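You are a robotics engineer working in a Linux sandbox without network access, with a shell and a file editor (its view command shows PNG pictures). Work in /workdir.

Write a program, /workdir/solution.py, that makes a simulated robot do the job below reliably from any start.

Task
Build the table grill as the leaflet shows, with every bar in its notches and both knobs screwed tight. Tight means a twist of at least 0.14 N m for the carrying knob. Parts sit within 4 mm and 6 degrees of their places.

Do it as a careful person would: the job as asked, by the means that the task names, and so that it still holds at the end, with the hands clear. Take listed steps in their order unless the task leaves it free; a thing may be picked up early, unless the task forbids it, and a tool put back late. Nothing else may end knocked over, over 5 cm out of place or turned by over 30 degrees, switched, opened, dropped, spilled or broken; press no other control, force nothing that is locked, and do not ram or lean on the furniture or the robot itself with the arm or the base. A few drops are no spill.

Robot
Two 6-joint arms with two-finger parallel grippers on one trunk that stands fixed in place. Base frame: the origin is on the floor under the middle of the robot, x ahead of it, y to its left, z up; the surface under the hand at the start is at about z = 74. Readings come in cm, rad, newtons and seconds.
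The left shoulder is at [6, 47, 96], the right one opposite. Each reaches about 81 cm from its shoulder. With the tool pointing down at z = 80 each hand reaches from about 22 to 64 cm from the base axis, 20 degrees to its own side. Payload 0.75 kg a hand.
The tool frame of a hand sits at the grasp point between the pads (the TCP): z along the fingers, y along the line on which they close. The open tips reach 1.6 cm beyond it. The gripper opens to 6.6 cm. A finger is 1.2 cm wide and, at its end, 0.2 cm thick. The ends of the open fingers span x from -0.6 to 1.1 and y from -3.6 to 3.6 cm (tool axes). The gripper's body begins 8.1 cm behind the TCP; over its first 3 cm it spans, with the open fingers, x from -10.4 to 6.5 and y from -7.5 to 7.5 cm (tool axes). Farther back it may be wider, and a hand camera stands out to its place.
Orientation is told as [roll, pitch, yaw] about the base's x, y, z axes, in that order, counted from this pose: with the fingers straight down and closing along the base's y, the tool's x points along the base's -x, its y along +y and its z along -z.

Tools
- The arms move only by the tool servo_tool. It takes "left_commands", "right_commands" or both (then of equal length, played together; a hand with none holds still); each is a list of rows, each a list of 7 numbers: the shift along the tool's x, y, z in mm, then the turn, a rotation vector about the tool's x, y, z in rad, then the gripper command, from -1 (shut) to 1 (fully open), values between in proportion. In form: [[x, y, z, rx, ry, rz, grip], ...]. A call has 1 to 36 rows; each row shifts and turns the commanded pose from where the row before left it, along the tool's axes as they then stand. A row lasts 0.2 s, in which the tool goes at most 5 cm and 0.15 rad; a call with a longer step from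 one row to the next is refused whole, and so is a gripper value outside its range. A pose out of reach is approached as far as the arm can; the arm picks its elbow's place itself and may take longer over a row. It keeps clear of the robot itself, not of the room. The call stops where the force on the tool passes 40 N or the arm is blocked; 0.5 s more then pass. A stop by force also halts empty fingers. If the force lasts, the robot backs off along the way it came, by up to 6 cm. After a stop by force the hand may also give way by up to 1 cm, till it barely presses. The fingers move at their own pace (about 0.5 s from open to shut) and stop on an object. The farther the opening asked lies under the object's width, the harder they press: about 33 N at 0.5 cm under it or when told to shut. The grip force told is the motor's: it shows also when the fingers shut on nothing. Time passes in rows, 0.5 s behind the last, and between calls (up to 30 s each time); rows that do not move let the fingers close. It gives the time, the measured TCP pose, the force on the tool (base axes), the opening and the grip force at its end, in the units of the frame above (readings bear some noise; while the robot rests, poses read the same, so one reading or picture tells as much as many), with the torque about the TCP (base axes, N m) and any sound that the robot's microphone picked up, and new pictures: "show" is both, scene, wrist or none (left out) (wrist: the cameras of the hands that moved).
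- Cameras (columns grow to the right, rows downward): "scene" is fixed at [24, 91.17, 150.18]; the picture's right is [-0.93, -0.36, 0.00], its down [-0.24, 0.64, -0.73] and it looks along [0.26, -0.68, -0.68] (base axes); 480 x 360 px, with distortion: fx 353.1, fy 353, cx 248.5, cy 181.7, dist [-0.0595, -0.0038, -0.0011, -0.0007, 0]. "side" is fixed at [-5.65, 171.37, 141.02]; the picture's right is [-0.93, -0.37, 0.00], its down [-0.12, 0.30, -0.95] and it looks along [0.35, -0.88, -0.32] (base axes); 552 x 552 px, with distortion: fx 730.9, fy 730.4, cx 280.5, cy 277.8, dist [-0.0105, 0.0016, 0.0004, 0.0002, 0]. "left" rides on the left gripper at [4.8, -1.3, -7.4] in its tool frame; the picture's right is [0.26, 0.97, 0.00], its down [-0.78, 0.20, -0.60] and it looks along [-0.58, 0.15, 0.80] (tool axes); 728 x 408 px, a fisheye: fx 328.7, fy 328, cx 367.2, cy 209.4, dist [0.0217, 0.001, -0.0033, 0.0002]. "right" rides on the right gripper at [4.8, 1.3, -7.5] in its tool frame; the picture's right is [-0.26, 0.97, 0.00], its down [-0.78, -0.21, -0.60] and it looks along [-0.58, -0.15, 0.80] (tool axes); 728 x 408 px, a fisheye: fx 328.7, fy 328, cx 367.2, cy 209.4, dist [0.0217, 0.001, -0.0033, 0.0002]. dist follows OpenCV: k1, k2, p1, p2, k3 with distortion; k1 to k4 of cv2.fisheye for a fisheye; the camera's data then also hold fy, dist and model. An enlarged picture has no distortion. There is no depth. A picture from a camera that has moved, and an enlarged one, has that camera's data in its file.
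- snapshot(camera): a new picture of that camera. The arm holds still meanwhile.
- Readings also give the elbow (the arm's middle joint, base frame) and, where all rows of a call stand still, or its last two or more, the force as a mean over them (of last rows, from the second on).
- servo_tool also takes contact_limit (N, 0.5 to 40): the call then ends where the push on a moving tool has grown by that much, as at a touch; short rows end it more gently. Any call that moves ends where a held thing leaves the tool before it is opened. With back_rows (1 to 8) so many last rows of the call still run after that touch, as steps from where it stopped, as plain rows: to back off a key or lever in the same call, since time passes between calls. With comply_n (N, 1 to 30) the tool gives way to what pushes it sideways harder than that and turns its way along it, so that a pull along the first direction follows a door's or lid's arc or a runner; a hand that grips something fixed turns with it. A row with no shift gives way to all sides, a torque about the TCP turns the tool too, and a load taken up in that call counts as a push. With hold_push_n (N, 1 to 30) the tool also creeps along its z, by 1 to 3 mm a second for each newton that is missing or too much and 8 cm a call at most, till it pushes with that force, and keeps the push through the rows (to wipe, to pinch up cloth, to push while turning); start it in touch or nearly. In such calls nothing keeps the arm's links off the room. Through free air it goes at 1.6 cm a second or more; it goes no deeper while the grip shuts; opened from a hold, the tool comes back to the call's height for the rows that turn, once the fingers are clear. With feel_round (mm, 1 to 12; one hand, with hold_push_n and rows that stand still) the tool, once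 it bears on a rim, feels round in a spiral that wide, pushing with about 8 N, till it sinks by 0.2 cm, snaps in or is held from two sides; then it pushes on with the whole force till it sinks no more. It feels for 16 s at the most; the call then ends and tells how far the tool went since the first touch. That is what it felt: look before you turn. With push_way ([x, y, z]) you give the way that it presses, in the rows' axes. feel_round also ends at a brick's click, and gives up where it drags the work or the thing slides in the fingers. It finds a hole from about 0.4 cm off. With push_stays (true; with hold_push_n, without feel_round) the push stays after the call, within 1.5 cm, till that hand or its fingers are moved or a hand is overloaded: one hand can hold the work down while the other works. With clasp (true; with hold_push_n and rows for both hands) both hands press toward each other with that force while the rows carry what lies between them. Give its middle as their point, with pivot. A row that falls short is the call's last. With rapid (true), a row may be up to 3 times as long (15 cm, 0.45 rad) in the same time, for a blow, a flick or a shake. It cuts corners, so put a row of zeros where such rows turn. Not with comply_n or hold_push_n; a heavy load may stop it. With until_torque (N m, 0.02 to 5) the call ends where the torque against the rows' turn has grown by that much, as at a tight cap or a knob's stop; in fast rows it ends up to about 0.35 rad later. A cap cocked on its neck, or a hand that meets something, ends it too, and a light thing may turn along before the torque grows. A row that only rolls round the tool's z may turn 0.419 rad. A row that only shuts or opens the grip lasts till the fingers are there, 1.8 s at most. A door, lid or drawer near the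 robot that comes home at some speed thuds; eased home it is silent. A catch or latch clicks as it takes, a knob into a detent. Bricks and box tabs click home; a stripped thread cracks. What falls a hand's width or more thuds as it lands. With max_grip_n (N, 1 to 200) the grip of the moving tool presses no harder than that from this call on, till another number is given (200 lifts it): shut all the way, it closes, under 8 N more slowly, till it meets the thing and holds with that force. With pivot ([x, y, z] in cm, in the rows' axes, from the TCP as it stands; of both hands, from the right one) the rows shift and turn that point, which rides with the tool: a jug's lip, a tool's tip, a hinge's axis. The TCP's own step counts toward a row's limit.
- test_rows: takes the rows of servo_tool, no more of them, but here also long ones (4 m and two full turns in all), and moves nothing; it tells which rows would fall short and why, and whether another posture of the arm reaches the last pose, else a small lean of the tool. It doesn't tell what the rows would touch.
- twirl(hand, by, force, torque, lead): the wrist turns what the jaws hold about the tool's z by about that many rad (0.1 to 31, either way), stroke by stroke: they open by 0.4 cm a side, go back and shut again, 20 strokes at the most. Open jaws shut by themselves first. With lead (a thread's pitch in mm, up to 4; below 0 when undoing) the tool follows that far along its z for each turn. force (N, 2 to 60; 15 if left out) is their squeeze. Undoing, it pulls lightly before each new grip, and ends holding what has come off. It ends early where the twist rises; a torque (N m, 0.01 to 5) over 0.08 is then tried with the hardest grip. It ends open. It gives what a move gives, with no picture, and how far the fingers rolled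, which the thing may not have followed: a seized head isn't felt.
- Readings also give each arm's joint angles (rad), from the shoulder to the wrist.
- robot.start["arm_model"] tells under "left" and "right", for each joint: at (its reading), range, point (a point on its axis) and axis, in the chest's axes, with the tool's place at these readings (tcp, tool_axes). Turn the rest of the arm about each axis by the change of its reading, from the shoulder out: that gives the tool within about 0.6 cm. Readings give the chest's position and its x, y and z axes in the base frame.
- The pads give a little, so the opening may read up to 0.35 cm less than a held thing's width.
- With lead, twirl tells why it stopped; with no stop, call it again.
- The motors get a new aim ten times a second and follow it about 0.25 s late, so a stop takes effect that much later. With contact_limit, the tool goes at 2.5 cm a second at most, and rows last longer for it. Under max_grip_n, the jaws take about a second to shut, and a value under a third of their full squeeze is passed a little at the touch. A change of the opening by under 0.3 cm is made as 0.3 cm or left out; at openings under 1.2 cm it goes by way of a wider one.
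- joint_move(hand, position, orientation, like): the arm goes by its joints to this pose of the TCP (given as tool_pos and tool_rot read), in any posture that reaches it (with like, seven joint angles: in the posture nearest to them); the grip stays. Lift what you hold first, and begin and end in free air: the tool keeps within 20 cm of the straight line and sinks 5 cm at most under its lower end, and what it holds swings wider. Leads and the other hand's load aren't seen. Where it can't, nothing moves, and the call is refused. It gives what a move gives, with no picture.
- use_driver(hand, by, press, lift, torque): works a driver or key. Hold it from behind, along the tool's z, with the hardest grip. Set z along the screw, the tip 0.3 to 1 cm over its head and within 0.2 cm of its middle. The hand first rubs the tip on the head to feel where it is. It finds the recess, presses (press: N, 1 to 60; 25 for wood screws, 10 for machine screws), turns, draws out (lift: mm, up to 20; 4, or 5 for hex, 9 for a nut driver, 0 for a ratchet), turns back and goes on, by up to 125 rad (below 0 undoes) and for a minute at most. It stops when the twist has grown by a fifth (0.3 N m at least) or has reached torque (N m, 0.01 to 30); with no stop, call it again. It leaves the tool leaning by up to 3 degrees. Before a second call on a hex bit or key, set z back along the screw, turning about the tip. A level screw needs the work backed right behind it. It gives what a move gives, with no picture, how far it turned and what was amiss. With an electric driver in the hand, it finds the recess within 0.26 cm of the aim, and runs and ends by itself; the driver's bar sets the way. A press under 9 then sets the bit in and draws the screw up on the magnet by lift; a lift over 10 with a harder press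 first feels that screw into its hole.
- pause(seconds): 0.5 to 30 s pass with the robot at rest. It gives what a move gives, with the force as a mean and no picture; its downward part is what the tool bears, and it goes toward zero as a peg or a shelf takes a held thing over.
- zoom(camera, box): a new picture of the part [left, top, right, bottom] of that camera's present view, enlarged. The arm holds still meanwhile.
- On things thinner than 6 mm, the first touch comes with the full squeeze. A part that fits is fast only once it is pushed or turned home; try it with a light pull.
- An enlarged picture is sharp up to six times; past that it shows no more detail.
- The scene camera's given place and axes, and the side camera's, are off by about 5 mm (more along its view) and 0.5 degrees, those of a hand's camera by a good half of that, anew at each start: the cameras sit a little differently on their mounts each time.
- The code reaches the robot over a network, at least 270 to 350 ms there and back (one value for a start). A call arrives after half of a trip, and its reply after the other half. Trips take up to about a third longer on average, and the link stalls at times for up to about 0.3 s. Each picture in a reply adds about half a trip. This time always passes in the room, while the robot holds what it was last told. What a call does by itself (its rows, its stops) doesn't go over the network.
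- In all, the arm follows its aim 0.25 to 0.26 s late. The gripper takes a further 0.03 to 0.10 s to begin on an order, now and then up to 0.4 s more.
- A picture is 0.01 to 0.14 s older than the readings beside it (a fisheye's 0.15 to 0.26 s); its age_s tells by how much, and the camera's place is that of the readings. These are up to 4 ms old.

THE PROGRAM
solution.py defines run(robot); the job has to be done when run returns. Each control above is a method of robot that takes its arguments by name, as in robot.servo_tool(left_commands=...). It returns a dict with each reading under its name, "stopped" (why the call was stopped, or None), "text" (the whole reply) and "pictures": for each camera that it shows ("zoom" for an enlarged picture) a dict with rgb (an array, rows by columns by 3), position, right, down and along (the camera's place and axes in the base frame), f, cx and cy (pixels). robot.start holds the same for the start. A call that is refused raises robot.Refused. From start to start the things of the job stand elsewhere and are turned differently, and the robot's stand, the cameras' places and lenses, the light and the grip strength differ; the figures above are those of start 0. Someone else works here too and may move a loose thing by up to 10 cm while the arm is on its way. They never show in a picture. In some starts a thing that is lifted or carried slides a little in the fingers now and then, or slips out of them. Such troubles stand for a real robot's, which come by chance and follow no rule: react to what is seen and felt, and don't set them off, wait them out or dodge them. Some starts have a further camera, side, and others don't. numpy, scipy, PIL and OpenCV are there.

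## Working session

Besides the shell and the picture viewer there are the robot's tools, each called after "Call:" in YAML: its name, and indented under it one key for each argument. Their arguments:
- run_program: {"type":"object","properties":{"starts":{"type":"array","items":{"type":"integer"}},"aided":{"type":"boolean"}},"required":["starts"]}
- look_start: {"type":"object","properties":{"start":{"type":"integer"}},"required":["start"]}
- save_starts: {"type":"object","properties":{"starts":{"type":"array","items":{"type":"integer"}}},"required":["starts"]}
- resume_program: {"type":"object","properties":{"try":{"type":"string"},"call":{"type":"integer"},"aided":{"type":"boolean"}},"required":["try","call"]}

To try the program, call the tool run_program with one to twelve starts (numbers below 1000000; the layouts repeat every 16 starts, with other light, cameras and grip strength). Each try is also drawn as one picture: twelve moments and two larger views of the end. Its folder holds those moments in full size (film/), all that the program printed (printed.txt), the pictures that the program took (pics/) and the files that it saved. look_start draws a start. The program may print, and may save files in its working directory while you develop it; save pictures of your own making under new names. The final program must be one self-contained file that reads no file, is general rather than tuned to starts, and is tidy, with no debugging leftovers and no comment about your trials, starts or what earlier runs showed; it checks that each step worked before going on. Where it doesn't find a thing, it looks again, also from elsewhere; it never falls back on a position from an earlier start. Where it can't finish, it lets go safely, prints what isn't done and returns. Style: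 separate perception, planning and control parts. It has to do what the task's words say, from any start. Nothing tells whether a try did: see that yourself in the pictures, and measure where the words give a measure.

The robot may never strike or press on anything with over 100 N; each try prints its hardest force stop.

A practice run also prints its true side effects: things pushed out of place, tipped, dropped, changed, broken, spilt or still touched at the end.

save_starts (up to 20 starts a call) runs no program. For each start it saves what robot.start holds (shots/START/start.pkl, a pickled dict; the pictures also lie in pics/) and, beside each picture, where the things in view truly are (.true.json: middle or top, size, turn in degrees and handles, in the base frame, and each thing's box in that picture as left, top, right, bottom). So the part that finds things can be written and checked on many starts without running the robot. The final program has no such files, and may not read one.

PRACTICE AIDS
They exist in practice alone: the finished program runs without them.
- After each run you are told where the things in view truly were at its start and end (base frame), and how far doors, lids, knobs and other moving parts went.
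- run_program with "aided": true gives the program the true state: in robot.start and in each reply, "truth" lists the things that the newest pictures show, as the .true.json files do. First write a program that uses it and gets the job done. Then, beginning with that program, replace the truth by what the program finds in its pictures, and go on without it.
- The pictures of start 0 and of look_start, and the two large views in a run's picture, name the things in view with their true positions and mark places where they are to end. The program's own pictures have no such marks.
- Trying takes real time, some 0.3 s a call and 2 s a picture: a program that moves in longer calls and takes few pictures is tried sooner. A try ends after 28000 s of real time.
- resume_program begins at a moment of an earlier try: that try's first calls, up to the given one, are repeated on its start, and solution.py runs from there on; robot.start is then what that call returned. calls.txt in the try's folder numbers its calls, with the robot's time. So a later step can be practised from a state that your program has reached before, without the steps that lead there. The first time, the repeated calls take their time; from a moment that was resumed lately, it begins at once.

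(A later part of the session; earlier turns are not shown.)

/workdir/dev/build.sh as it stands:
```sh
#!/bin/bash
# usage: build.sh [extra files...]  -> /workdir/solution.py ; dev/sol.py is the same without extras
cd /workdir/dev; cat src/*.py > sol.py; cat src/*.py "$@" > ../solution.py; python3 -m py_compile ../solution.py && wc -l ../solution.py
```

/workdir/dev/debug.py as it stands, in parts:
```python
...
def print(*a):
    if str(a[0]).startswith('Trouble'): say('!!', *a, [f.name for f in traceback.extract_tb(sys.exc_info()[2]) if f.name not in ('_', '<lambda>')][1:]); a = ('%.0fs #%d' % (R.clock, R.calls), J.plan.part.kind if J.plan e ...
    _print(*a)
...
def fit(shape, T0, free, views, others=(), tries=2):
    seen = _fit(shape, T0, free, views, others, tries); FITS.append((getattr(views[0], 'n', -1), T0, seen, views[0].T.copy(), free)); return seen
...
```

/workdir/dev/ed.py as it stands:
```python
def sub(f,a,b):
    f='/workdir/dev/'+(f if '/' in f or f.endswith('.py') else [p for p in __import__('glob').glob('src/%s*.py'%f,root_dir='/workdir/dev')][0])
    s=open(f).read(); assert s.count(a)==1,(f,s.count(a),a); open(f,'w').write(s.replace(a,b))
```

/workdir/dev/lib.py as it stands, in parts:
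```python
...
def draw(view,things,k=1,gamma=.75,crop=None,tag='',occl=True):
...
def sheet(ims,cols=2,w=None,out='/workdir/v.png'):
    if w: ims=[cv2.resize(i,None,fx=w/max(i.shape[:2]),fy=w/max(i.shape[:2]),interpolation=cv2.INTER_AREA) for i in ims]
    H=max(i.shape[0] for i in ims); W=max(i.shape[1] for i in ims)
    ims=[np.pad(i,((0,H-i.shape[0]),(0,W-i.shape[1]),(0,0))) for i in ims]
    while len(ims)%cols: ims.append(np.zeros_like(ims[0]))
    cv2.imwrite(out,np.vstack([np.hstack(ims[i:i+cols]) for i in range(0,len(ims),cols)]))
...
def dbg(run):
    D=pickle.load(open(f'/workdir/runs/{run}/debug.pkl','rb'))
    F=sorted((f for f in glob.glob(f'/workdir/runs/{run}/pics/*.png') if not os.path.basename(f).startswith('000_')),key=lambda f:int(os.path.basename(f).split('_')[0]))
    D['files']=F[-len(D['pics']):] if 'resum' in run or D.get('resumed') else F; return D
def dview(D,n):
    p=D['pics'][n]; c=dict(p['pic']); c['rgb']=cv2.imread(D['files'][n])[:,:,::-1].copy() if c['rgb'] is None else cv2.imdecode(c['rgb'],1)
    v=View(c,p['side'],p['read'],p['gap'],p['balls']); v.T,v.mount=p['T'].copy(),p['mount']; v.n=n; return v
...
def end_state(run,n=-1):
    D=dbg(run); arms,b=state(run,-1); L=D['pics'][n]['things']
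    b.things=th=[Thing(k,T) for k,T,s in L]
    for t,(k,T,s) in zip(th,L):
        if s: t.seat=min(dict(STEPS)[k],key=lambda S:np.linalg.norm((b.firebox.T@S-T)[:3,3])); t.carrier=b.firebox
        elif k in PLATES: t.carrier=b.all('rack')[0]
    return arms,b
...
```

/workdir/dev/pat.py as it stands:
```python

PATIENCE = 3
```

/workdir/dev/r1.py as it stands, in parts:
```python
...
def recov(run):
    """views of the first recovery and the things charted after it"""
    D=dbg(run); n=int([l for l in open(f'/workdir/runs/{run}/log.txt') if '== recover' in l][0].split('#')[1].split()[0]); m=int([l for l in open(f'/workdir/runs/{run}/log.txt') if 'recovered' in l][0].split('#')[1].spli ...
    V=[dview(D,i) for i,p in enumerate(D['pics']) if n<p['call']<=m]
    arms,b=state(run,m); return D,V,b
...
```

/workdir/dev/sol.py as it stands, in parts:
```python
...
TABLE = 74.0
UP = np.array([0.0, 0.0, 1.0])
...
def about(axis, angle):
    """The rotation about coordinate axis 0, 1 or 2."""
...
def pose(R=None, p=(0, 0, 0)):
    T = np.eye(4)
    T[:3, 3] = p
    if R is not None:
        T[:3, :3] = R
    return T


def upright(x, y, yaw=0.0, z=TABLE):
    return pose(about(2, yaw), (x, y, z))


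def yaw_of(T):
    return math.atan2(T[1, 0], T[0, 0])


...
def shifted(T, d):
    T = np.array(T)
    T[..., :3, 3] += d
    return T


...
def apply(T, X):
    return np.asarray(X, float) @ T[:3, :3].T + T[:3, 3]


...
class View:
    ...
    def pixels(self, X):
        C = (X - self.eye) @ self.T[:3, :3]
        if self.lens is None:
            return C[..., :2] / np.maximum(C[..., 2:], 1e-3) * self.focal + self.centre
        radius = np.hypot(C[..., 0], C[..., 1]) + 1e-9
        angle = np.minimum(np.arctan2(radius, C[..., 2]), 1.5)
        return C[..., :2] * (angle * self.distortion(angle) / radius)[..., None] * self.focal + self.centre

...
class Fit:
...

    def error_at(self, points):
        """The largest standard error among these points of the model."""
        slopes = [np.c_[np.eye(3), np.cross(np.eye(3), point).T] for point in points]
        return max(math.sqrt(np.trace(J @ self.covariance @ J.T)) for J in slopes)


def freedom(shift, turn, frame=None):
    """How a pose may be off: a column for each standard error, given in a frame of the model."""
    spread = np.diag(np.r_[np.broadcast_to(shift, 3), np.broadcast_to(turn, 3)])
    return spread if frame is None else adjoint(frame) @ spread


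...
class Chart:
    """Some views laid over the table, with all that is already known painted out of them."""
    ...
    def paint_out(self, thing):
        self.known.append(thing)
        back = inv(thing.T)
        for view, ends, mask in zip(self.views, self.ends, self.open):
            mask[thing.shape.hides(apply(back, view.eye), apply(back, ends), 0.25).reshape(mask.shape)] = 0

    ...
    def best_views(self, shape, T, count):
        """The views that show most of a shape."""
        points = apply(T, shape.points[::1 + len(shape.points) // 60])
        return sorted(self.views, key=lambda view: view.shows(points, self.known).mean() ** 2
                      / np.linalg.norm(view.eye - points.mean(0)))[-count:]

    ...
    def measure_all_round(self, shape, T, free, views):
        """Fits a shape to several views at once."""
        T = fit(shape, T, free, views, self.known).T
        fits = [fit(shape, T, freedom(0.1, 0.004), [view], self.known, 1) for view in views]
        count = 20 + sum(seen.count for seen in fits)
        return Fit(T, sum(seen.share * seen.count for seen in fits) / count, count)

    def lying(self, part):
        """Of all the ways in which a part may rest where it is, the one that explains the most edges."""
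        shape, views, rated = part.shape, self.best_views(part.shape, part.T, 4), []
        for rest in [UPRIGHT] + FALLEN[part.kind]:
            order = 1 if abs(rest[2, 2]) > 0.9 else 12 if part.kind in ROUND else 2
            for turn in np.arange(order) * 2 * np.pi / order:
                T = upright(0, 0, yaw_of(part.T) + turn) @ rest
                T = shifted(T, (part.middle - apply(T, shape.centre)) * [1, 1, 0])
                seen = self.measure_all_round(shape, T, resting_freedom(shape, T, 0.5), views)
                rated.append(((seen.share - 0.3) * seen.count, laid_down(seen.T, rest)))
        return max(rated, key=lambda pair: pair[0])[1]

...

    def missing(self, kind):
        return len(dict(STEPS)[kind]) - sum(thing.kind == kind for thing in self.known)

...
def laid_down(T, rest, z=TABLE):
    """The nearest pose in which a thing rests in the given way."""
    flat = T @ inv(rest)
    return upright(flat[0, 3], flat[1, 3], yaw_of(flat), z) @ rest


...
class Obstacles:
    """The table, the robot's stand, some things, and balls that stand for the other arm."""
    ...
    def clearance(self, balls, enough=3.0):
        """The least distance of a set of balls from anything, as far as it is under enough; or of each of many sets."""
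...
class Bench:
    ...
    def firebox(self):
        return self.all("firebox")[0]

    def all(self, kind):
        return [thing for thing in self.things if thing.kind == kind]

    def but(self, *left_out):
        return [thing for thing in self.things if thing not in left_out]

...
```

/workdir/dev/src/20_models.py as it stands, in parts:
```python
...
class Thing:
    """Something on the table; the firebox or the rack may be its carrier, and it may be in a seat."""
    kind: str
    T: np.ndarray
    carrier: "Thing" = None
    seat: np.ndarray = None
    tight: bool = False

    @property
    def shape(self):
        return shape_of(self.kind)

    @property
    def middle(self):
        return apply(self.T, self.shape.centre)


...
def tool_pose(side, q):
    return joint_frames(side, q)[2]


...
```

Call:
run_program:
  starts: [51,52,56,58,62,63,64,65]
  aided: true

```text
start 51: the program ran to its end; ended at 2090 s after 1066 calls; force stops 0; side effects: none; picture: runs/024_start51/film.png
truly, at the start (base frame, cm): grill firebox middle [40.6, -1.7, 78.1], turned -89.0 degrees; fire brick middle [28.8, 47.0, 75.3], turned -161.0 degrees; fire brick middle [25.5, 33.0, 75.3], turned 91.0 degrees; fire brick middle [26.9, 16.7, 75.3], turned -99.0 degrees; end frame middle [40.0, -18.5, 80.4], turned 0.0 degrees; notched bearer middle [40.0, -27.1, 76.2], turned 0.0 degrees; end frame middle [40.0, -22.8, 80.4], turned 0.0 degrees; notched bearer middle [40.0, -31.1, 76.2], turned 0.0 degrees; grill bar middle [53.0, 37.9, 75.0], turned -90.0 degrees; grill bar middle [57.7, 45.5, 75.0], turned 92.0 degrees; grill bar middle [48.1, 32.6, 75.0], turned -80.0 degrees; grill bar middle [45.3, 27.1, 75.0], turned -89.0 degrees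; grill bar middle [55.6, -7.5, 75.0], turned -175.0 degrees; grill bar middle [47.5, 18.3, 75.0], turned 110.0 degrees; grease cup middle [23.3, -12.7, 75.6], turned 45.0 degrees; grease gutter middle [59.2, -45.5, 74.8], turned 76.0 degrees
truly, at the end (base frame, cm): grill firebox middle [38.9, -0.1, 78.1], turned -81.0 degrees; fire brick middle [41.4, -6.9, 77.7], turned 99.0 degrees; fire brick middle [40.2, 0.1, 77.7], turned -81.0 degrees; fire brick middle [39.0, 7.2, 77.7], turned 99.0 degrees; end frame middle [38.2, 12.0, 81.8], turned 9.0 degrees; notched bearer middle [44.9, 0.8, 83.3], turned -81.0 degrees; end frame middle [42.1, -11.8, 81.8], turned 9.0 degrees; notched bearer middle [35.4, -0.7, 83.3], turned -81.0 degrees; grill bar middle [39.9, 1.8, 84.3], turned -81.0 degrees; grill bar middle [41.1, -5.3, 84.3], turned 99.0 degrees; grill bar middle [39.3, 5.4, 84.3], turned 99.0 degrees; grill bar middle [40.6, -1.7, 84.3], turned 99.0 degrees; grill bar middle [41.7, -8.8, 84.3], turned 99.0 degrees; grill bar middle [38.7, 8.9, 84.3], turned -81.0 degrees; grease cup middle [31.2, -1.3, 78.0], turned -152.0 degrees; grease gutter middle [31.8, -1.3, 82.0], turned 100.0 degrees
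1366s #666 back plate Trouble: the back plate did not stay in its seat.
The grill is built.
2090s #1066 end
real 2335 s, 471 MB

start 52: the program ran to its end; ended at 2138 s after 1095 calls; force stops 0; side effects: none; picture: runs/024_start52/film.png
truly, at the start (base frame, cm): grill firebox middle [54.5, -5.3, 78.1], turned -87.0 degrees; fire brick middle [40.1, 34.2, 75.3], turned 45.0 degrees; fire brick middle [39.9, 21.0, 75.3], turned -101.0 degrees; fire brick middle [34.7, 10.4, 75.3], turned -60.0 degrees; end frame middle [46.7, -24.6, 80.4], turned -1.0 degrees; notched bearer middle [46.5, -33.2, 76.2], turned -1.0 degrees; end frame middle [46.6, -28.9, 80.4], turned -1.0 degrees; notched bearer middle [46.4, -37.2, 76.2], turned -1.0 degrees; grill bar middle [64.0, 37.0, 75.0], turned -89.0 degrees; grill bar middle [58.8, 33.2, 75.0], turned -89.0 degrees; grill bar middle [55.4, 24.7, 75.0], turned -112.0 degrees; grill bar middle [61.1, 45.5, 75.0], turned -119.0 degrees; grill bar middle [57.1, 17.7, 75.0], turned -93.0 degrees; grill bar middle [54.0, 10.9, 75.0], turned -85.0 degrees; grease cup middle [30.3, 23.3, 75.6], turned 166.0 degrees; grease gutter middle [56.0, -48.9, 74.8], turned -6.0 degrees
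truly, at the end (base frame, cm): grill firebox middle [36.8, -4.1, 78.1], turned -95.0 degrees; fire brick middle [38.1, -4.2, 77.7], turned -95.0 degrees; fire brick middle [38.7, 3.0, 77.7], turned 85.0 degrees; fire brick middle [37.5, -11.3, 77.7], turned -94.0 degrees; end frame middle [39.1, 7.8, 81.8], turned -5.0 degrees; notched bearer middle [33.3, -3.8, 83.3], turned 85.0 degrees; end frame middle [37.1, -16.2, 81.8], turned -5.0 degrees; notched bearer middle [42.9, -4.6, 83.3], turned -95.0 degrees; grill bar middle [38.3, -2.4, 84.4], turned -95.0 degrees; grill bar middle [38.9, 4.8, 84.4], turned -95.0 degrees; grill bar middle [38.6, 1.2, 84.4], turned -95.0 degrees; grill bar middle [37.8, -9.6, 84.4], turned -95.0 degrees; grill bar middle [38.0, -6.0, 84.4], turned -95.0 degrees; grill bar middle [37.3, -13.2, 84.3], turned -95.0 degrees; grease cup middle [29.0, -3.5, 78.0], turned 10.0 degrees; grease gutter middle [29.6, -3.4, 82.0], turned 85.0 degrees
The grill is built.
2138s #1095 end
real 2343 s, 469 MB

start 56: the program ran to its end; ended at 1928 s after 1003 calls; force stops 0; side effects: none; picture: runs/024_start56/film.png
truly, at the start (base frame, cm): grill firebox middle [49.4, -11.1, 78.1], turned -87.0 degrees; fire brick middle [35.3, 32.0, 75.3], turned 139.0 degrees; fire brick middle [34.8, 18.6, 75.3], turned -99.0 degrees; fire brick middle [34.9, 8.1, 75.3], turned -80.0 degrees; end frame middle [39.2, -33.2, 80.4], turned 26.0 degrees; notched bearer middle [43.0, -40.9, 76.2], turned 26.0 degrees; end frame middle [41.1, -37.0, 80.4], turned 26.0 degrees; notched bearer middle [44.7, -44.5, 76.2], turned 26.0 degrees; grill bar middle [65.6, 37.2, 75.0], turned -103.0 degrees; grill bar middle [51.8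, 29.3, 75.0], turned -85.0 degrees; grill bar middle [54.8, 22.3, 75.0], turned -84.0 degrees; grill bar middle [50.9, 16.7, 75.0], turned -89.0 degrees; grill bar middle [50.2, 12.3, 75.0], turned -90.0 degrees; grill bar middle [53.8, 5.1, 75.0], turned -92.0 degrees; grease cup middle [34.4, -12.4, 75.6], turned 132.0 degrees; grease gutter middle [50.5, -64.2, 74.8], turned -163.0 degrees
truly, at the end (base frame, cm): grill firebox middle [36.0, -11.0, 78.1], turned -174.0 degrees; fire brick middle [29.1, -13.1, 77.7], turned -174.0 degrees; fire brick middle [36.3, -12.3, 77.7], turned 6.0 degrees; fire brick middle [43.4, -11.4, 77.7], turned 6.0 degrees; end frame middle [24.2, -13.6, 81.8], turned 96.0 degrees; notched bearer middle [36.7, -17.0, 83.3], turned 6.0 degrees; end frame middle [48.1, -10.9, 81.8], turned -84.0 degrees; notched bearer middle [35.7, -7.5, 83.3], turned 6.0 degrees; grill bar middle [30.8, -13.0, 84.3], turned -174.0 degrees; grill bar middle [45.1, -11.4, 84.3], turned -174.0 degrees; grill bar middle [27.2, -13.4, 84.3], turned -174.0 degrees; grill bar middle [34.4, -12.5, 84.3], turned -174.0 degrees; grill bar middle [41.6, -11.8, 84.3], turned -174.0 degrees; grill bar middle [38.0, -12.2, 84.3], turned -174.0 degrees; grease cup middle [35.2, -3.3, 78.0], turned -119.0 degrees; grease gutter middle [35.3, -3.8, 82.0], turned 6.0 degrees
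The grill is built.
1928s #1003 end
real 2239 s, 584 MB

start 58: the program ran to its end; ended at 2640 s after 1297 calls; force stops 0; side effects: none; picture: runs/024_start58/film.png
truly, at the start (base frame, cm): grill firebox middle [47.5, -2.8, 78.1], turned -177.0 degrees; fire brick middle [34.9, 27.8, 75.3], turned -87.0 degrees; fire brick middle [30.9, 19.9, 75.3], turned -93.0 degrees; fire brick middle [33.5, 12.0, 75.3], turned -90.0 degrees; end frame middle [39.3, -25.4, 80.4], turned 2.0 degrees; notched bearer middle [39.6, -34.0, 76.2], turned 2.0 degrees; end frame middle [39.5, -29.7, 80.4], turned 2.0 degrees; notched bearer middle [39.8, -38.0, 76.2], turned 2.0 degrees; grill bar middle [52.6, 40.8, 75.0], turned -116.0 degrees; grill bar middle [57.8, 30.8, 75.0], turned -89.0 degrees; grill bar middle [51.0, 24.1, 75.0], turned 84.0 degrees; grill bar middle [41.5, 43.4, 75.0], turned -12.0 degrees; grill bar middle [50.5, 18.2, 75.0], turned -90.0 degrees; grill bar middle [51.3, 10.5, 75.0], turned 88.0 degrees; grease cup middle [30.1, -8.0, 75.6], turned -102.0 degrees; grease gutter middle [43.6, -53.3, 74.8], turned 38.0 degrees
truly, at the end (base frame, cm): grill firebox middle [36.6, -8.4, 78.1], turned -177.0 degrees; fire brick middle [36.7, -9.6, 77.7], turned 3.0 degrees; fire brick middle [29.6, -10.0, 77.7], turned 3.0 degrees; fire brick middle [43.9, -9.2, 77.7], turned -177.0 degrees; end frame middle [24.6, -10.3, 81.8], turned 92.0 degrees; notched bearer middle [36.9, -14.4, 83.3], turned 3.0 degrees; end frame middle [48.7, -9.0, 81.8], turned -87.0 degrees; notched bearer middle [36.5, -4.8, 83.3], turned -177.0 degrees; grill bar middle [27.7, -10.2, 84.4], turned -177.0 degrees; grill bar middle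 [34.9, -9.8, 84.4], turned -177.0 degrees; grill bar middle [31.3, -10.0, 84.4], turned 3.0 degrees; grill bar middle [45.7, -9.3, 84.4], turned -177.0 degrees; grill bar middle [38.5, -9.7, 84.4], turned -177.0 degrees; grill bar middle [42.1, -9.4, 84.4], turned 3.0 degrees; grease cup middle [36.2, -0.6, 78.0], turned 3.0 degrees; grease gutter middle [36.3, -1.1, 82.0], turned -177.0 degrees
552s #239 cup Trouble: the fingers missed the cup.
1017s #467 bearer Trouble: the arm was stopped: stopped in row 6 (right hand): the held thing left the tool; the commanded pose is now the measured one.
1371s #633 bar Trouble: the arm was stopped: stopped in row 1 (left hand): the held thing left the tool; the commanded pose is now the measured one.
1742s #795 bar Trouble: the arm was stopped: stopped in row 7 (left hand): the held thing left the tool; the commanded pose is now the measured one.
The grill is built.
2640s #1297 end
real 2727 s, 544 MB

start 62: the program ran to its end; ended at 1365 s after 587 calls; force stops 0; side effects: none; picture: runs/024_start62/film.png
truly, at the start (base frame, cm): grill firebox middle [55.5, 3.1, 78.1], turned -90.0 degrees; fire brick middle [38.6, 53.9, 75.3], turned 95.0 degrees; fire brick middle [38.1, 35.5, 75.3], turned 5.0 degrees; fire brick middle [34.4, 22.2, 75.3], turned -85.0 degrees; end frame middle [47.7, -13.5, 80.4], turned 4.0 degrees; notched bearer middle [48.3, -22.1, 76.2], turned 4.0 degrees; end frame middle [48.0, -17.8, 80.4], turned 4.0 degrees; notched bearer middle [48.5, -26.1, 76.2], turned 4.0 degrees; grill bar middle [54.3, 51.5, 75.0], turned 136.0 degrees; grill bar middle [58.3, 41.1, 75.0], turned 92.0 degrees; grill bar middle [56.0, 36.6, 75.0], turned -90.0 degrees; grill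 bar middle [56.8, 32.4, 75.0], turned -93.0 degrees; grill bar middle [54.9, 27.9, 75.0], turned -89.0 degrees; grill bar middle [52.3, 21.8, 75.0], turned -84.0 degrees; grease cup middle [32.8, -15.3, 75.6], turned -159.0 degrees; grease gutter middle [63.2, -43.2, 74.8], turned -74.0 degrees
truly, at the end (base frame, cm): grill firebox middle [36.6, 3.1, 78.1], turned -75.0 degrees; fire brick middle [37.9, 3.3, 77.7], turned -75.0 degrees; fire brick middle [39.8, -3.6, 77.7], turned -75.0 degrees; fire brick middle [36.0, 10.3, 77.7], turned 105.0 degrees; end frame middle [34.7, 15.1, 81.8], turned 15.0 degrees; notched bearer middle [42.5, 4.7, 83.3], turned 105.0 degrees; end frame middle [41.0, -8.2, 81.8], turned 15.0 degrees; notched bearer middle [48.1, -24.8, 77.6], turned 0.0 degrees; grill bar middle [54.3, 51.5, 75.0], turned 136.0 degrees; grill bar middle [58.3, 41.1, 75.0], turned 92.0 degrees; grill bar middle [56.0, 36.6, 75.0], turned -90.0 degrees; grill bar middle [56.8, 32.4, 75.0], turned -93.0 degrees; grill bar middle [54.9, 27.9, 75.0], turned -89.0 degrees; grill bar middle [52.3, 21.8, 75.0], turned -84.0 degrees; grease cup middle [29.1, 1.1, 78.0], turned -4.0 degrees; grease gutter middle [29.7, 1.2, 82.0], turned 105.0 degrees
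860s #389 bearer Trouble: the arm was stopped: stopped in row 4 (right hand): the held thing left the tool; the commanded pose is now the measured one.
1101s #491  Trouble: a bearer is missing.
1338s #584  Trouble: a bearer is missing.
Not done: 1 x bearer not in place, 6 x bar not in place, 1 x back plate not in place, 2 x knob not in place.
1364s #587 end
real 1307 s, 667 MB

start 63: the program ran to its end; ended at 2021 s after 1014 calls; force stops 0; side effects: none; picture: runs/024_start63/film.png
truly, at the start (base frame, cm): grill firebox middle [44.6, 1.4, 78.1], turned 2.0 degrees; fire brick middle [27.4, 45.5, 75.3], turned 175.0 degrees; fire brick middle [51.1, 54.4, 75.3], turned 89.0 degrees; fire brick middle [29.0, 18.3, 75.3], turned -79.0 degrees; end frame middle [43.0, -22.0, 80.4], turned 11.0 degrees; notched bearer middle [44.7, -30.4, 76.2], turned 11.0 degrees; end frame middle [43.9, -26.2, 80.4], turned 11.0 degrees; notched bearer middle [45.5, -34.3, 76.2], turned 11.0 degrees; grill bar middle [31.3, 30.7, 75.0], turned -137.0 degrees; grill bar middle [51.4, 44.4, 75.0], turned -62.0 degrees; grill bar middle [46.3, 35.1, 75.0], turned -81.0 degrees; grill bar middle [52.4, 27.2, 75.0], turned -88.0 degrees; grill bar middle [48.4, 22.6, 75.0], turned -90.0 degrees; grill bar middle [59.5, 15.5, 75.0], turned -89.0 degrees; grease cup middle [27.9, 2.3, 75.6], turned -61.0 degrees; grease gutter middle [58.9, -45.7, 74.8], turned 170.0 degrees
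truly, at the end (base frame, cm): grill firebox middle [34.3, -9.2, 78.1], turned 3.0 degrees; fire brick middle [34.3, -8.0, 77.7], turned -176.0 degrees; fire brick middle [27.1, -8.4, 77.7], turned 4.0 degrees; fire brick middle [41.5, -7.6, 77.7], turned 3.0 degrees; end frame middle [46.3, -7.3, 81.8], turned -87.0 degrees; notched bearer middle [34.5, -12.7, 83.3], turned 3.0 degrees; end frame middle [22.2, -8.7, 81.8], turned 93.0 degrees; notched bearer middle [34.0, -3.2, 83.3], turned -177.0 degrees; grill bar middle [39.7, -7.7, 84.3], turned 3.0 degrees; grill bar middle [28.9, -8.4, 84.3], turned -177.0 degrees; grill bar middle [36.1, -8.0, 84.3], turned 3.0 degrees; grill bar middle [25.3, -8.6, 84.3], turned -177.0 degrees; grill bar middle [32.5, -8.2, 84.3], turned -177.0 degrees; grill bar middle [43.2, -7.5, 84.3], turned -177.0 degrees; grease cup middle [34.7, -17.1, 78.0], turned -164.0 degrees; grease gutter middle [34.7, -16.5, 82.0], turned -177.0 degrees
The grill is built.
2021s #1014 end
real 2203 s, 414 MB

start 64: the program ran to its end; ended at 2132 s after 1079 calls; force stops 0; side effects: none; picture: runs/024_start64/film.png
truly, at the start (base frame, cm): grill firebox middle [53.2, 4.9, 78.1], turned -91.0 degrees; fire brick middle [60.3, 56.4, 75.3], turned 64.0 degrees; fire brick middle [34.2, 30.7, 75.3], turned -71.0 degrees; fire brick middle [40.4, 22.0, 75.3], turned -91.0 degrees; end frame middle [54.5, -12.5, 80.4], turned -6.0 degrees; notched bearer middle [53.6, -21.0, 76.2], turned -6.0 degrees; end frame middle [54.0, -16.7, 80.4], turned -6.0 degrees; notched bearer middle [53.2, -25.0, 76.2], turned -6.0 degrees; grill bar middle [41.7, 43.7, 75.0], turned 69.0 degrees; grill bar middle [70.9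, 48.5, 75.0], turned 93.0 degrees; grill bar middle [58.5, 38.0, 75.0], turned -93.0 degrees; grill bar middle [60.4, 33.0, 75.0], turned -99.0 degrees; grill bar middle [61.7, 26.9, 75.0], turned -90.0 degrees; grill bar middle [39.7, 54.4, 75.0], turned 82.0 degrees; grease cup middle [37.7, 1.6, 75.6], turned 165.0 degrees; grease gutter middle [55.5, -43.3, 74.8], turned -158.0 degrees
truly, at the end (base frame, cm): grill firebox middle [37.1, 1.9, 78.1], turned -75.0 degrees; fire brick middle [40.2, -4.7, 77.7], turned 105.0 degrees; fire brick middle [38.4, 2.2, 77.7], turned 105.0 degrees; fire brick middle [36.5, 9.2, 77.7], turned 105.0 degrees; end frame middle [41.4, -9.4, 81.8], turned 15.0 degrees; notched bearer middle [43.0, 3.5, 83.3], turned 105.0 degrees; end frame middle [35.2, 13.9, 81.8], turned 14.0 degrees; notched bearer middle [33.7, 1.1, 83.3], turned -75.0 degrees; grill bar middle [38.8, 0.5, 84.3], turned -75.0 degrees; grill bar middle [39.8, -2.9, 84.3], turned 105.0 degrees; grill bar middle [36.9, 7.5, 84.3], turned -75.0 degrees; grill bar middle [36.0, 11.0, 84.3], turned -75.0 degrees; grill bar middle [40.6, -6.4, 84.3], turned -75.0 degrees; grill bar middle [38.0, 4.1, 84.3], turned -75.0 degrees; grease cup middle [29.5, -0.1, 78.0], turned -62.0 degrees; grease gutter middle [30.0, 0.2, 82.0], turned -75.0 degrees
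The grill is built.
2132s #1079 end
real 2392 s, 441 MB

start 65: the program ran to its end; ended at 2009 s after 1057 calls; force stops 0; side effects: none; picture: runs/024_start65/film.png
truly, at the start (base frame, cm): grill firebox middle [44.6, -5.7, 78.1], turned -92.0 degrees; fire brick middle [26.4, 32.4, 75.3], turned 172.0 degrees; fire brick middle [28.2, 20.4, 75.3], turned -88.0 degrees; fire brick middle [26.5, -0.9, 75.3], turned -57.0 degrees; end frame middle [41.0, -23.2, 80.4], turned 2.0 degrees; notched bearer middle [41.3, -31.8, 76.2], turned 2.0 degrees; end frame middle [41.2, -27.5, 80.4], turned 2.0 degrees; notched bearer middle [41.5, -35.8, 76.2], turned 2.0 degrees; grill bar middle [48.6, 41.3, 75.0], turned -141.0 degrees; grill bar middle [44.1, 31.3, 75.0], turned -93.0 degrees; grill bar middle [41.9, 26.8, 75.0], turned 91.0 degrees; grill bar middle [45.5, 22.9, 75.0], turned -90.0 degrees; grill bar middle [47.0, 18.5, 75.0], turned -98.0 degrees; grill bar middle [41.1, 13.4, 75.0], turned -84.0 degrees; grease cup middle [22.1, -26.9, 75.6], turned 152.0 degrees; grease gutter middle [49.7, -45.9, 74.8], turned -176.0 degrees
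truly, at the end (base frame, cm): grill firebox middle [33.8, -6.6, 78.1], turned -178.0 degrees; fire brick middle [26.7, -8.0, 77.7], turned 2.0 degrees; fire brick middle [33.8, -7.8, 77.7], turned 2.0 degrees; fire brick middle [41.1, -7.6, 77.7], turned 2.0 degrees; end frame middle [21.8, -8.2, 81.8], turned 91.0 degrees; notched bearer middle [34.0, -12.6, 83.3], turned 2.0 degrees; end frame middle [46.0, -7.5, 81.8], turned -88.0 degrees; notched bearer middle [33.8, -3.0, 83.3], turned -178.0 degrees; grill bar middle [42.9, -7.7, 84.4], turned -178.0 degrees; grill bar middle [35.7, -7.8, 84.4], turned 2.0 degrees; grill bar middle [39.3, -7.8, 84.4], turned -178.0 degrees; grill bar middle [28.5, -8.1, 84.4], turned -178.0 degrees; grill bar middle [24.9, -8.2, 84.4], turned -178.0 degrees; grill bar middle [32.1, -8.0, 84.4], turned -178.0 degrees; grease cup middle [33.5, 1.2, 78.0], turned 33.0 degrees; grease gutter middle [33.5, 0.6, 82.0], turned 2.0 degrees
The grill is built.
2009s #1057 end
real 2307 s, 486 MB
```

```bash
cd /workdir/dev; export OMP_NUM_THREADS=1; grep -n -B12 -A6 "held thing left" ../runs/024_start62/log.txt | cut -c1-220 | head -50; cat > r2.py <<'E'
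from r1 import *
ims=[]
run='024_start62'; D=dbg(run); arms,b=end_state(run)
V=[dview(D,i) for i,p in enumerate(D['pics']) if 389<p['call']<=440]
print({(tuple(t['centre']),tuple(t['size']),t['yaw'],t.get('tilt')) for v in V for t in D['pics'][v.n]['truth'] if 'bearer' in t['name']})
part=Thing('bearer',upright(48.1,-24.8,0,76.4))
ch=Chart.__new__(Chart); ch.views=V; ch.known=b.things
for v in ch.best_views(part.shape,part.T,6):
    m=25
    px=v.pixels(apply(part.T,part.shape.corners)); lo=np.maximum(px.min(0)-m,0).astype(int); hi=(px.max(0)+m).astype(int)
    im=draw(v,[],3,1)[3*lo[1]:3*hi[1],3*lo[0]:3*hi[0]].copy(); ims.append(im)
sheet(ims,3,420)
E
python3 r2.py
```

```text
107- 775s #350   closed [0.36]
108- 802s #357   gauge 91 92 anch 0.66/700 0.73/700 0.80/280[-1.3 0.2 -0.3 | 0.3 -0.1 -0.1] 0.88/63[0.9 -0.4 0.3 | -0.1 -0.0 -0.1] seat [-2.5 -1.0 32.4 | 0.6 0.6 -0.6]
109- 809s #362   gauge 93 94 anch 0.65/700 0.72/700 0.82/280[-0.6 0.4 -0.1 | 0.2 0.0 0.0] 0.88/63[0.6 -0.4 0.2 | -0.2 -0.0 -0.0] seat [-1.3 -0.0 22.7 | 0.4 0.3 0.2]
110- 821s #368   aim [ 0.8 -0.5  0.5] in 3
111- 828s #371   lower [-0.4 -0.4 -2. ] [-0.   0.3  0.3] [0.5 1.  2.3]
112- 828s #373   gauge 95 96 anch 0.66/673 0.71/700 0.83/245[-1.4 0.6 -0.7 | 0.3 0.2 0.2] 0.89/63[1.3 -0.6 0.5 | -0.1 -0.1 -0.2] seat [0.7 -0.5 0.1 | 0.1 0.1 -0.2]
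113- 833s #377   gauge 97 98 anch 0.64/700 0.71/700 0.83/295[-1.2 0.7 -0.6 | 0.5 0.0 0.1] 0.83/200[1.1 -0.8 0.5 | -0.0 -0.1 -0.1] seat [0.6 -0.6 -0.0 | 0.5 0.0 -0.1]
114- 833s #377 == bearer right from [ 48.86 -25.56] to seat [ 0.  -4.8] tilt 0 tip [0.  0.  1.6] lean 0
115- 841s #380   locate 99 bearer 0.79/211 [0.6 0.3 1.3 | -1.2 -0.0 -0.3]
116- 849s #384   aim [-0.4  1.3  0.5] in 1
117- 854s #386   lower [-0.   0.4  0.9] [1.3 0.6 1.9]
118- 855s #387   closed [0.36]
119: 860s #389 REPLY servo_tool stopped in row 4 (right hand): the held thing left the tool; the commanded pose is now the measured one None
120: 860s #389 !! Trouble: the arm was stopped: stopped in row 4 (right hand): the held thing left the tool; the commanded pose is now the measured one. ['assemble', 'carry_out', 'deliver', 'seat', 'go', 'follow']
121- 860s #389 == recover
122- 971s #439   inspect anchors 0.60 0.57 0.58 0.63 0.61 0.63
123- 971s #439   inspect frame 0.70/759 [0.8 0.2 -0.4 | -0.5 -0.2 0.1]
124- 971s #439   inspect frame 0.63/829 [-0.3 0.7 -0.2 | 0.3 0.1 -0.1]
125- 971s #439   inspect bearer 0.71/1872 [-0.6 0.6 -0.4 | -0.0 0.6 179.9]
126- 971s #439   inspect brick 0.91/666 [0.7 -0.6 -0.0 | -1.1 0.0 -0.1]
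{((48.1, -24.8, 77.6), (26.2, 0.4, 2.4), 0.0, 0), ((42.5, 4.7, 83.3), (26.2, 0.4, 2.4), 105.0, 0)}
```

View /workdir/v.png

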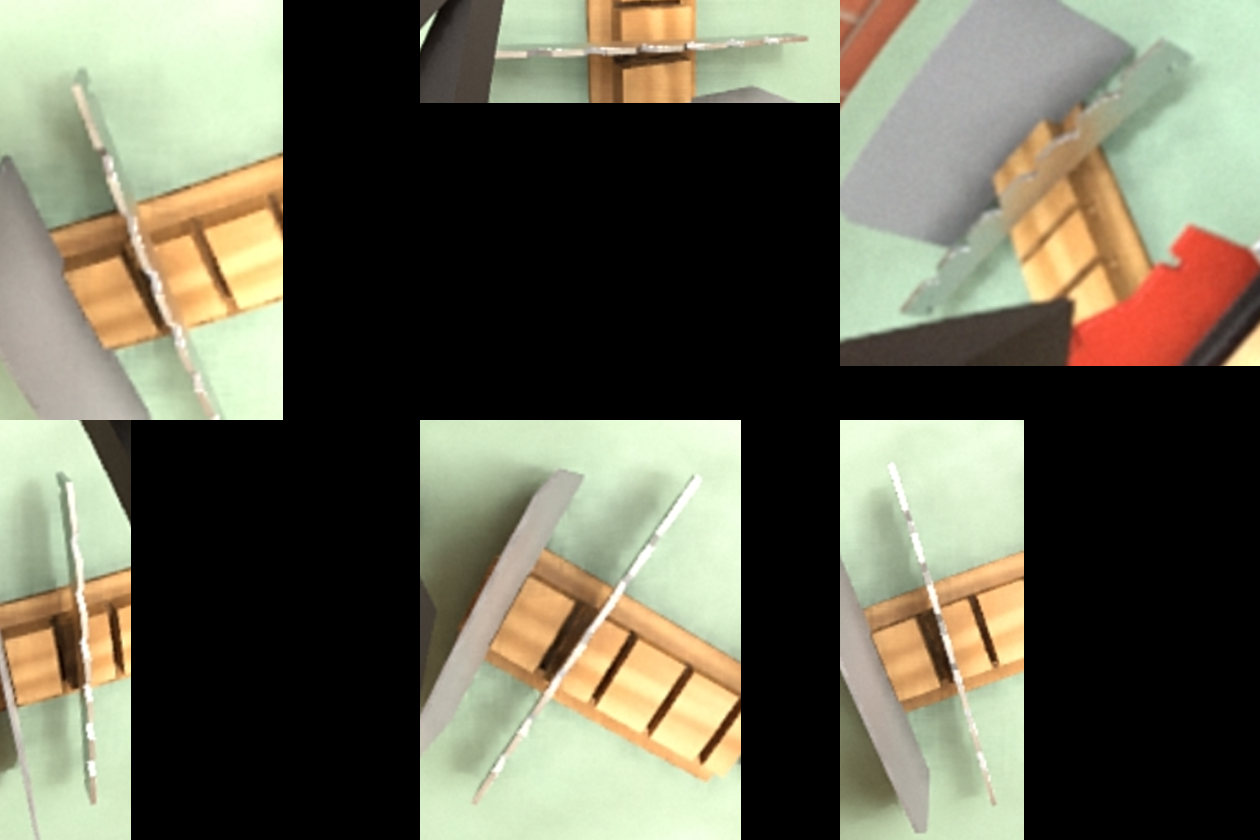

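```bash
cd /workdir/dev; export OMP_NUM_THREADS=1; cp -r src src_bak4; cat > e.py <<'E'
from ed import sub
sub('40','''    def missing(self, kind):''','''    def find_dropped(self, lost):
        """A part that has come to rest on other things, rolled in any way, under where it was lost."""
        shape, obstacles, level = lost.shape, Obstacles(self.known), upright(*lost.middle[:2], yaw_of(lost.T), lost.middle[2] + 2)
        balls = np.c_[shape.points, np.zeros(len(shape.points))][::1 + len(shape.points) // 150]
        guesses, drops = [], np.arange(0, level[2, 3] - TABLE, 0.25)
        for aside, roll in itertools.product(range(-6, 7), np.arange(12) * np.pi / 6):
            T = level @ pose(about(0, roll), (0, aside, 0)) @ pose(None, -shape.centre)
            falling = np.c_[apply(T, balls[:, :3]), balls[:, 3]] - drops[:, None, None] * np.r_[UP, 0]
            guesses.append(shifted(T, -drops[np.argmax(obstacles.clearance(falling, 0.5) < 0.15)] * UP))
        views = self.best_views(shape, guesses[len(guesses) // 2], 4)

        def free(T, slack):
            return freedom(slack * np.array([1.0, 0.5, 0.3]), slack * np.array([0.2, 0.04, 0.08]), pose(T[:3, :3].T @ level[:3, :3], shape.centre))

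        rough = sorted((fit(shape, T, free(T, 1.0), views, self.known, 1) for T in guesses), key=lambda seen: seen.support)
        best = max((self.measure_all_round(shape, seen.T @ pose(None, (along, 0, 0)), free(seen.T, 0.7), views)
                    for seen in rough[-5:] for along in (-3.6, -1.8, 0, 1.8, 3.6)), key=lambda seen: seen.support)
        self.debug = rough, best
        if best.share > 0.5:
            self.paint_out(Thing(lost.kind, best.T))

    def missing(self, kind):''')
sub('40','rated.append(((seen.share - 0.3) * seen.count, laid_down(seen.T, rest)))','rated.append((seen.support, laid_down(seen.T, rest)))')
sub('30','''    def error_at(self''','''    @property
    def support(self):
        """How many more samples lie on edges than would by chance."""
        return (self.share - 0.3) * self.count

    def error_at(self''')
E
python3 e.py; ./build.sh debug.py pat.py; cat > r5.py <<'E'
from r1 import *
run='024_start62'; D=dbg(run); arms,b=end_state(run)
V=[dview(D,i) for i,p in enumerate(D['pics']) if 389<p['call']<=440]
m=[m for m in D['moves'] if m['call']==389][-1]; lost=Thing('bearer',tool_pose('right',m['q'])@m['hold']); print(lost.middle,np.degrees(yaw_of(lost.T)))
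def go(V,known,lost):
    ch=Chart.__new__(Chart); ch.views=V; ch.known=list(known); ch.ends=[]; ch.open=[]; t0=time.time(); ch.find_dropped(lost); rough,best=ch.debug
    f=lambda s:'%.2f/%d %s z%s'%(s.share,s.count,apply(s.T,lost.shape.centre).round(1),s.T[:3,2].round(1))
    print(lost.kind,'%.0fs'%(time.time()-t0),'BEST',f(best),'| rough',*[f(s) for s in rough[::-1][:2]],flush=True)
if sys.argv[1]=='a':
    go(V,b.things,lost)
    for d in ((2.5,2,0),(-3,-3,0)): go(V,b.things,Thing('bearer',shifted(lost.T,d)@pose(about(2,.1))))
    for k in ('frame','bar','cup','gutter','knob'): go(V,b.things,Thing(k,shifted(lost.T,(0,7,0))))
    for k in ('bearer','bar','cup','knob'): go(V,b.things,Thing(k,shifted(b.firebox.T,(0,0,12))))
    bp=b.all('back plate')[0]; go(V,b.but(bp),Thing('back plate',shifted(bp.T,(1,1,4)))); print(bp.middle)
else:
  for s in (3,17,18):
    D,V,b=recov(f'023_start{s}')
    for p in b.things:
        if p.T[2,2]<.9: print('true',p.middle,p.T[:3,2]); go(V,b.but(p),Thing(p.kind,upright(p.middle[0]+1.5,p.middle[1]-1.5,yaw_of(p.T)+.1,78)))
E
python3 r5.py a > /tmp/a.txt 2>&1 & python3 r5.py b > /tmp/b.txt 2>&1; wait; cat /tmp/a.txt /tmp/b.txt
```

```text
2625 ../solution.py
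[ 47.35 -20.42  83.66] -9.117360672031914
bearer 28s BEST 0.70/1193 [ 48.5 -24.2  77.7] z[ 0.  0. -1.] | rough 0.66/1196 [ 46.7 -24.2  77.7] z[-0.  0. -1.] 0.66/1191 [ 46.9 -24.2  77.7] z[-0.  0. -1.]
bearer 27s BEST 0.81/1313 [ 48.4 -24.2  77.8] z[-0. -0.  1.] | rough 0.80/1302 [ 48.4 -24.2  77.8] z[-0. -0.  1.] 0.80/1296 [ 48.4 -24.2  77.8] z[-0. -0.  1.]
bearer 27s BEST 0.80/1296 [ 48.5 -24.2  77.8] z[-0. -0.  1.] | rough 0.65/1348 [ 44.9 -24.2  77.7] z[-0. -0.  1.] 0.65/1348 [ 44.9 -24.2  77.7] z[-0. -0.  1.]
frame 22s BEST 0.42/726 [ 43.1 -19.3  77.4] z[ 0.   1.  -0.3] | rough 0.34/758 [ 44.4 -19.1  77.3] z[ 0.1  1.  -0.2] 0.33/699 [ 44.2 -19.1  79. ] z[0.  1.  0.1]
bar 24s BEST 0.33/1007 [ 43.9 -12.   77.3] z[-0.   0.2 -1. ] | rough 0.25/998 [ 47.4 -11.9  77.3] z[-0.   0.2 -1. ] 0.25/1177 [ 47.5 -12.5  77.4] z[-0.  -0.9 -0.3]
cup 15s BEST 0.51/503 [ 46.7 -19.4  77.8] z[ 0.  -1.   0.2] | rough 0.49/479 [ 46.3 -15.4  78. ] z[ 0.  -1.   0.1] 0.49/469 [ 46.3 -15.4  78. ] z[ 0.  -1.   0.1]
gutter 25s BEST 0.28/1004 [ 42.9 -11.9  77. ] z[-0.  -0.7 -0.7] | rough 0.20/1012 [ 47.6 -12.1  77.4] z[ 0.1  0.9 -0.3] 0.20/1010 [ 47.8 -12.1  77.3] z[ 0.1  0.4 -0.9]
knob 13s BEST 0.37/443 [ 46.1 -11.7  77.9] z[-0.1 -1.  -0.1] | rough 0.35/424 [ 46.9 -11.7  77.8] z[-0.1 -1.  -0.1] 0.35/408 [ 46.  -15.4  78.1] z[ 0.1  1.  -0. ]
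bearer 33s BEST 0.70/898 [42.6  5.1 83.4] z[0. 0. 1.] | rough 0.42/1274 [41.2  4.8 84.5] z[ 1.   0.3 -0.1] 0.41/1267 [42.7  5.3 85.7] z[0.1 0.  1. ]
bar 30s BEST 0.46/1254 [42.9  3.2 80.3] z[0.5 0.1 0.8] | rough 0.45/1308 [42.4  4.9 80.3] z[0.5 0.1 0.9] 0.44/1277 [42.3  4.9 80.6] z[0.7 0.2 0.7]
cup 18s BEST 0.39/367 [32.2  1.3 81.4] z[ 0.9  0.2 -0.4] | rough 0.37/415 [32.4  1.6 84.6] z[-0.9 -0.3 -0.4] 0.35/412 [41.7  4.6 85.5] z[-0.7 -0.2 -0.6]
knob 17s BEST 0.30/442 [41.2  4.6 85. ] z[-0.9 -0.3 -0.4] | rough 0.30/418 [41.6  4.8 84.9] z[-0.8 -0.2 -0.5] 0.30/422 [41.2  4.6 85.1] z[-0.9 -0.3 -0.4]
back plate 25s BEST 0.70/895 [ 49.1 -29.7  80.4] z[-0. -0.  1.] | rough 0.58/892 [ 49.1 -29.7  80.7] z[ 0.  -0.1  1. ] 0.58/878 [ 49.1 -29.7  80.8] z[ 0.  -0.1  1. ]
[ 49.17 -29.45  80.25]
[ 47.35 -20.42  83.66] -9.117360672031914
true [40.22 26.34 74.95] [-0. -0. -1.]
bar 23s BEST 0.83/974 [40.3 26.3 75. ] z[ 0.  0. -1.] | rough 0.83/969 [40.3 26.3 75. ] z[ 0.  0. -1.] 0.84/953 [40.3 26.3 75. ] z[ 0.  0. -1.]
true [32.62 11.18 75.46] [-0.96  0.17  0.22]
knob 12s BEST 0.66/257 [32.6 11.2 75.6] z[-1.   0.1  0. ] | rough 0.69/227 [32.6 11.2 75.7] z[-1.   0.1  0.1] 0.69/227 [32.6 11.2 75.6] z[-1.   0.1  0. ]
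true [ 50.95 -44.77  74.2 ] [ 0.86 -0.5   0.  ]
bearer 23s BEST 0.80/1084 [ 51.  -44.6  74.3] z[ 0.9 -0.5 -0. ] | rough 0.76/1064 [ 51.  -44.6  74.3] z[ 0.9 -0.5 -0. ] 0.76/1068 [ 51.  -44.6  74.3] z[ 0.9 -0.5 -0. ]
true [45.48 31.79 74.95] [-0.  0. -1.]
bar 23s BEST 0.85/1199 [45.5 32.  74.7] z[ 0.  -1.   0.1] | rough 0.86/1188 [45.5 32.  74.7] z[ 0.  -1.   0.1] 0.86/1185 [45.5 32.  74.7] z[ 0.  -1.   0.1]
true [ 35.13 -50.43  74.2 ] [-0.51 -0.86  0.  ]
bearer 24s BEST 0.79/1024 [ 35.2 -50.5  74. ] z[-0.5 -0.9 -0.1] | rough 0.79/924 [ 35.2 -50.4  74. ] z[-0.5 -0.9 -0.1] 0.53/976 [ 36.3 -51.1  74. ] z[-0.5 -0.9 -0.1]
true [25.29 -2.45 75.6 ] [ 0.98 -0.18  0.  ]
cup 13s BEST 0.62/485 [25.3 -2.5 75.8] z[ 1.  -0.2  0.1] | rough 0.60/422 [25.3 -2.5 75.7] z[ 1.  -0.2  0. ] 0.57/375 [25.3 -2.5 75.8] z[-1.   0.2  0. ]
true [50.95 53.95 74.95] [-0. -0. -1.]
bar 20s BEST 0.71/839 [50.6 53.9 75.2] z[ 0.  -0.1 -1. ] | rough 0.65/819 [50.7 53.9 75.2] z[ 0.  -0.1 -1. ] 0.64/800 [50.7 53.9 75.1] z[ 0.  -0.1 -1. ]
true [27.32 -6.2  75.46] [0.57 0.79 0.22]
knob 12s BEST 0.70/405 [27.4 -6.  75.6] z[0.6 0.8 0. ] | rough 0.57/378 [27.4 -6.  75.6] z[0.6 0.8 0. ] 0.55/384 [27.3 -6.1 75.6] z[ 0.6  0.8 -0. ]
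true [ 54.08 -50.5   74.2 ] [ 0.47 -0.88  0.  ]
bearer 22s BEST 0.76/1080 [ 54.2 -50.6  74.2] z[ 0.5 -0.9 -0. ] | rough 0.68/1059 [ 54.2 -50.6  74.3] z[ 0.5 -0.9 -0. ] 0.67/1060 [ 54.2 -50.6  74.2] z[ 0.5 -0.9 -0. ]
```

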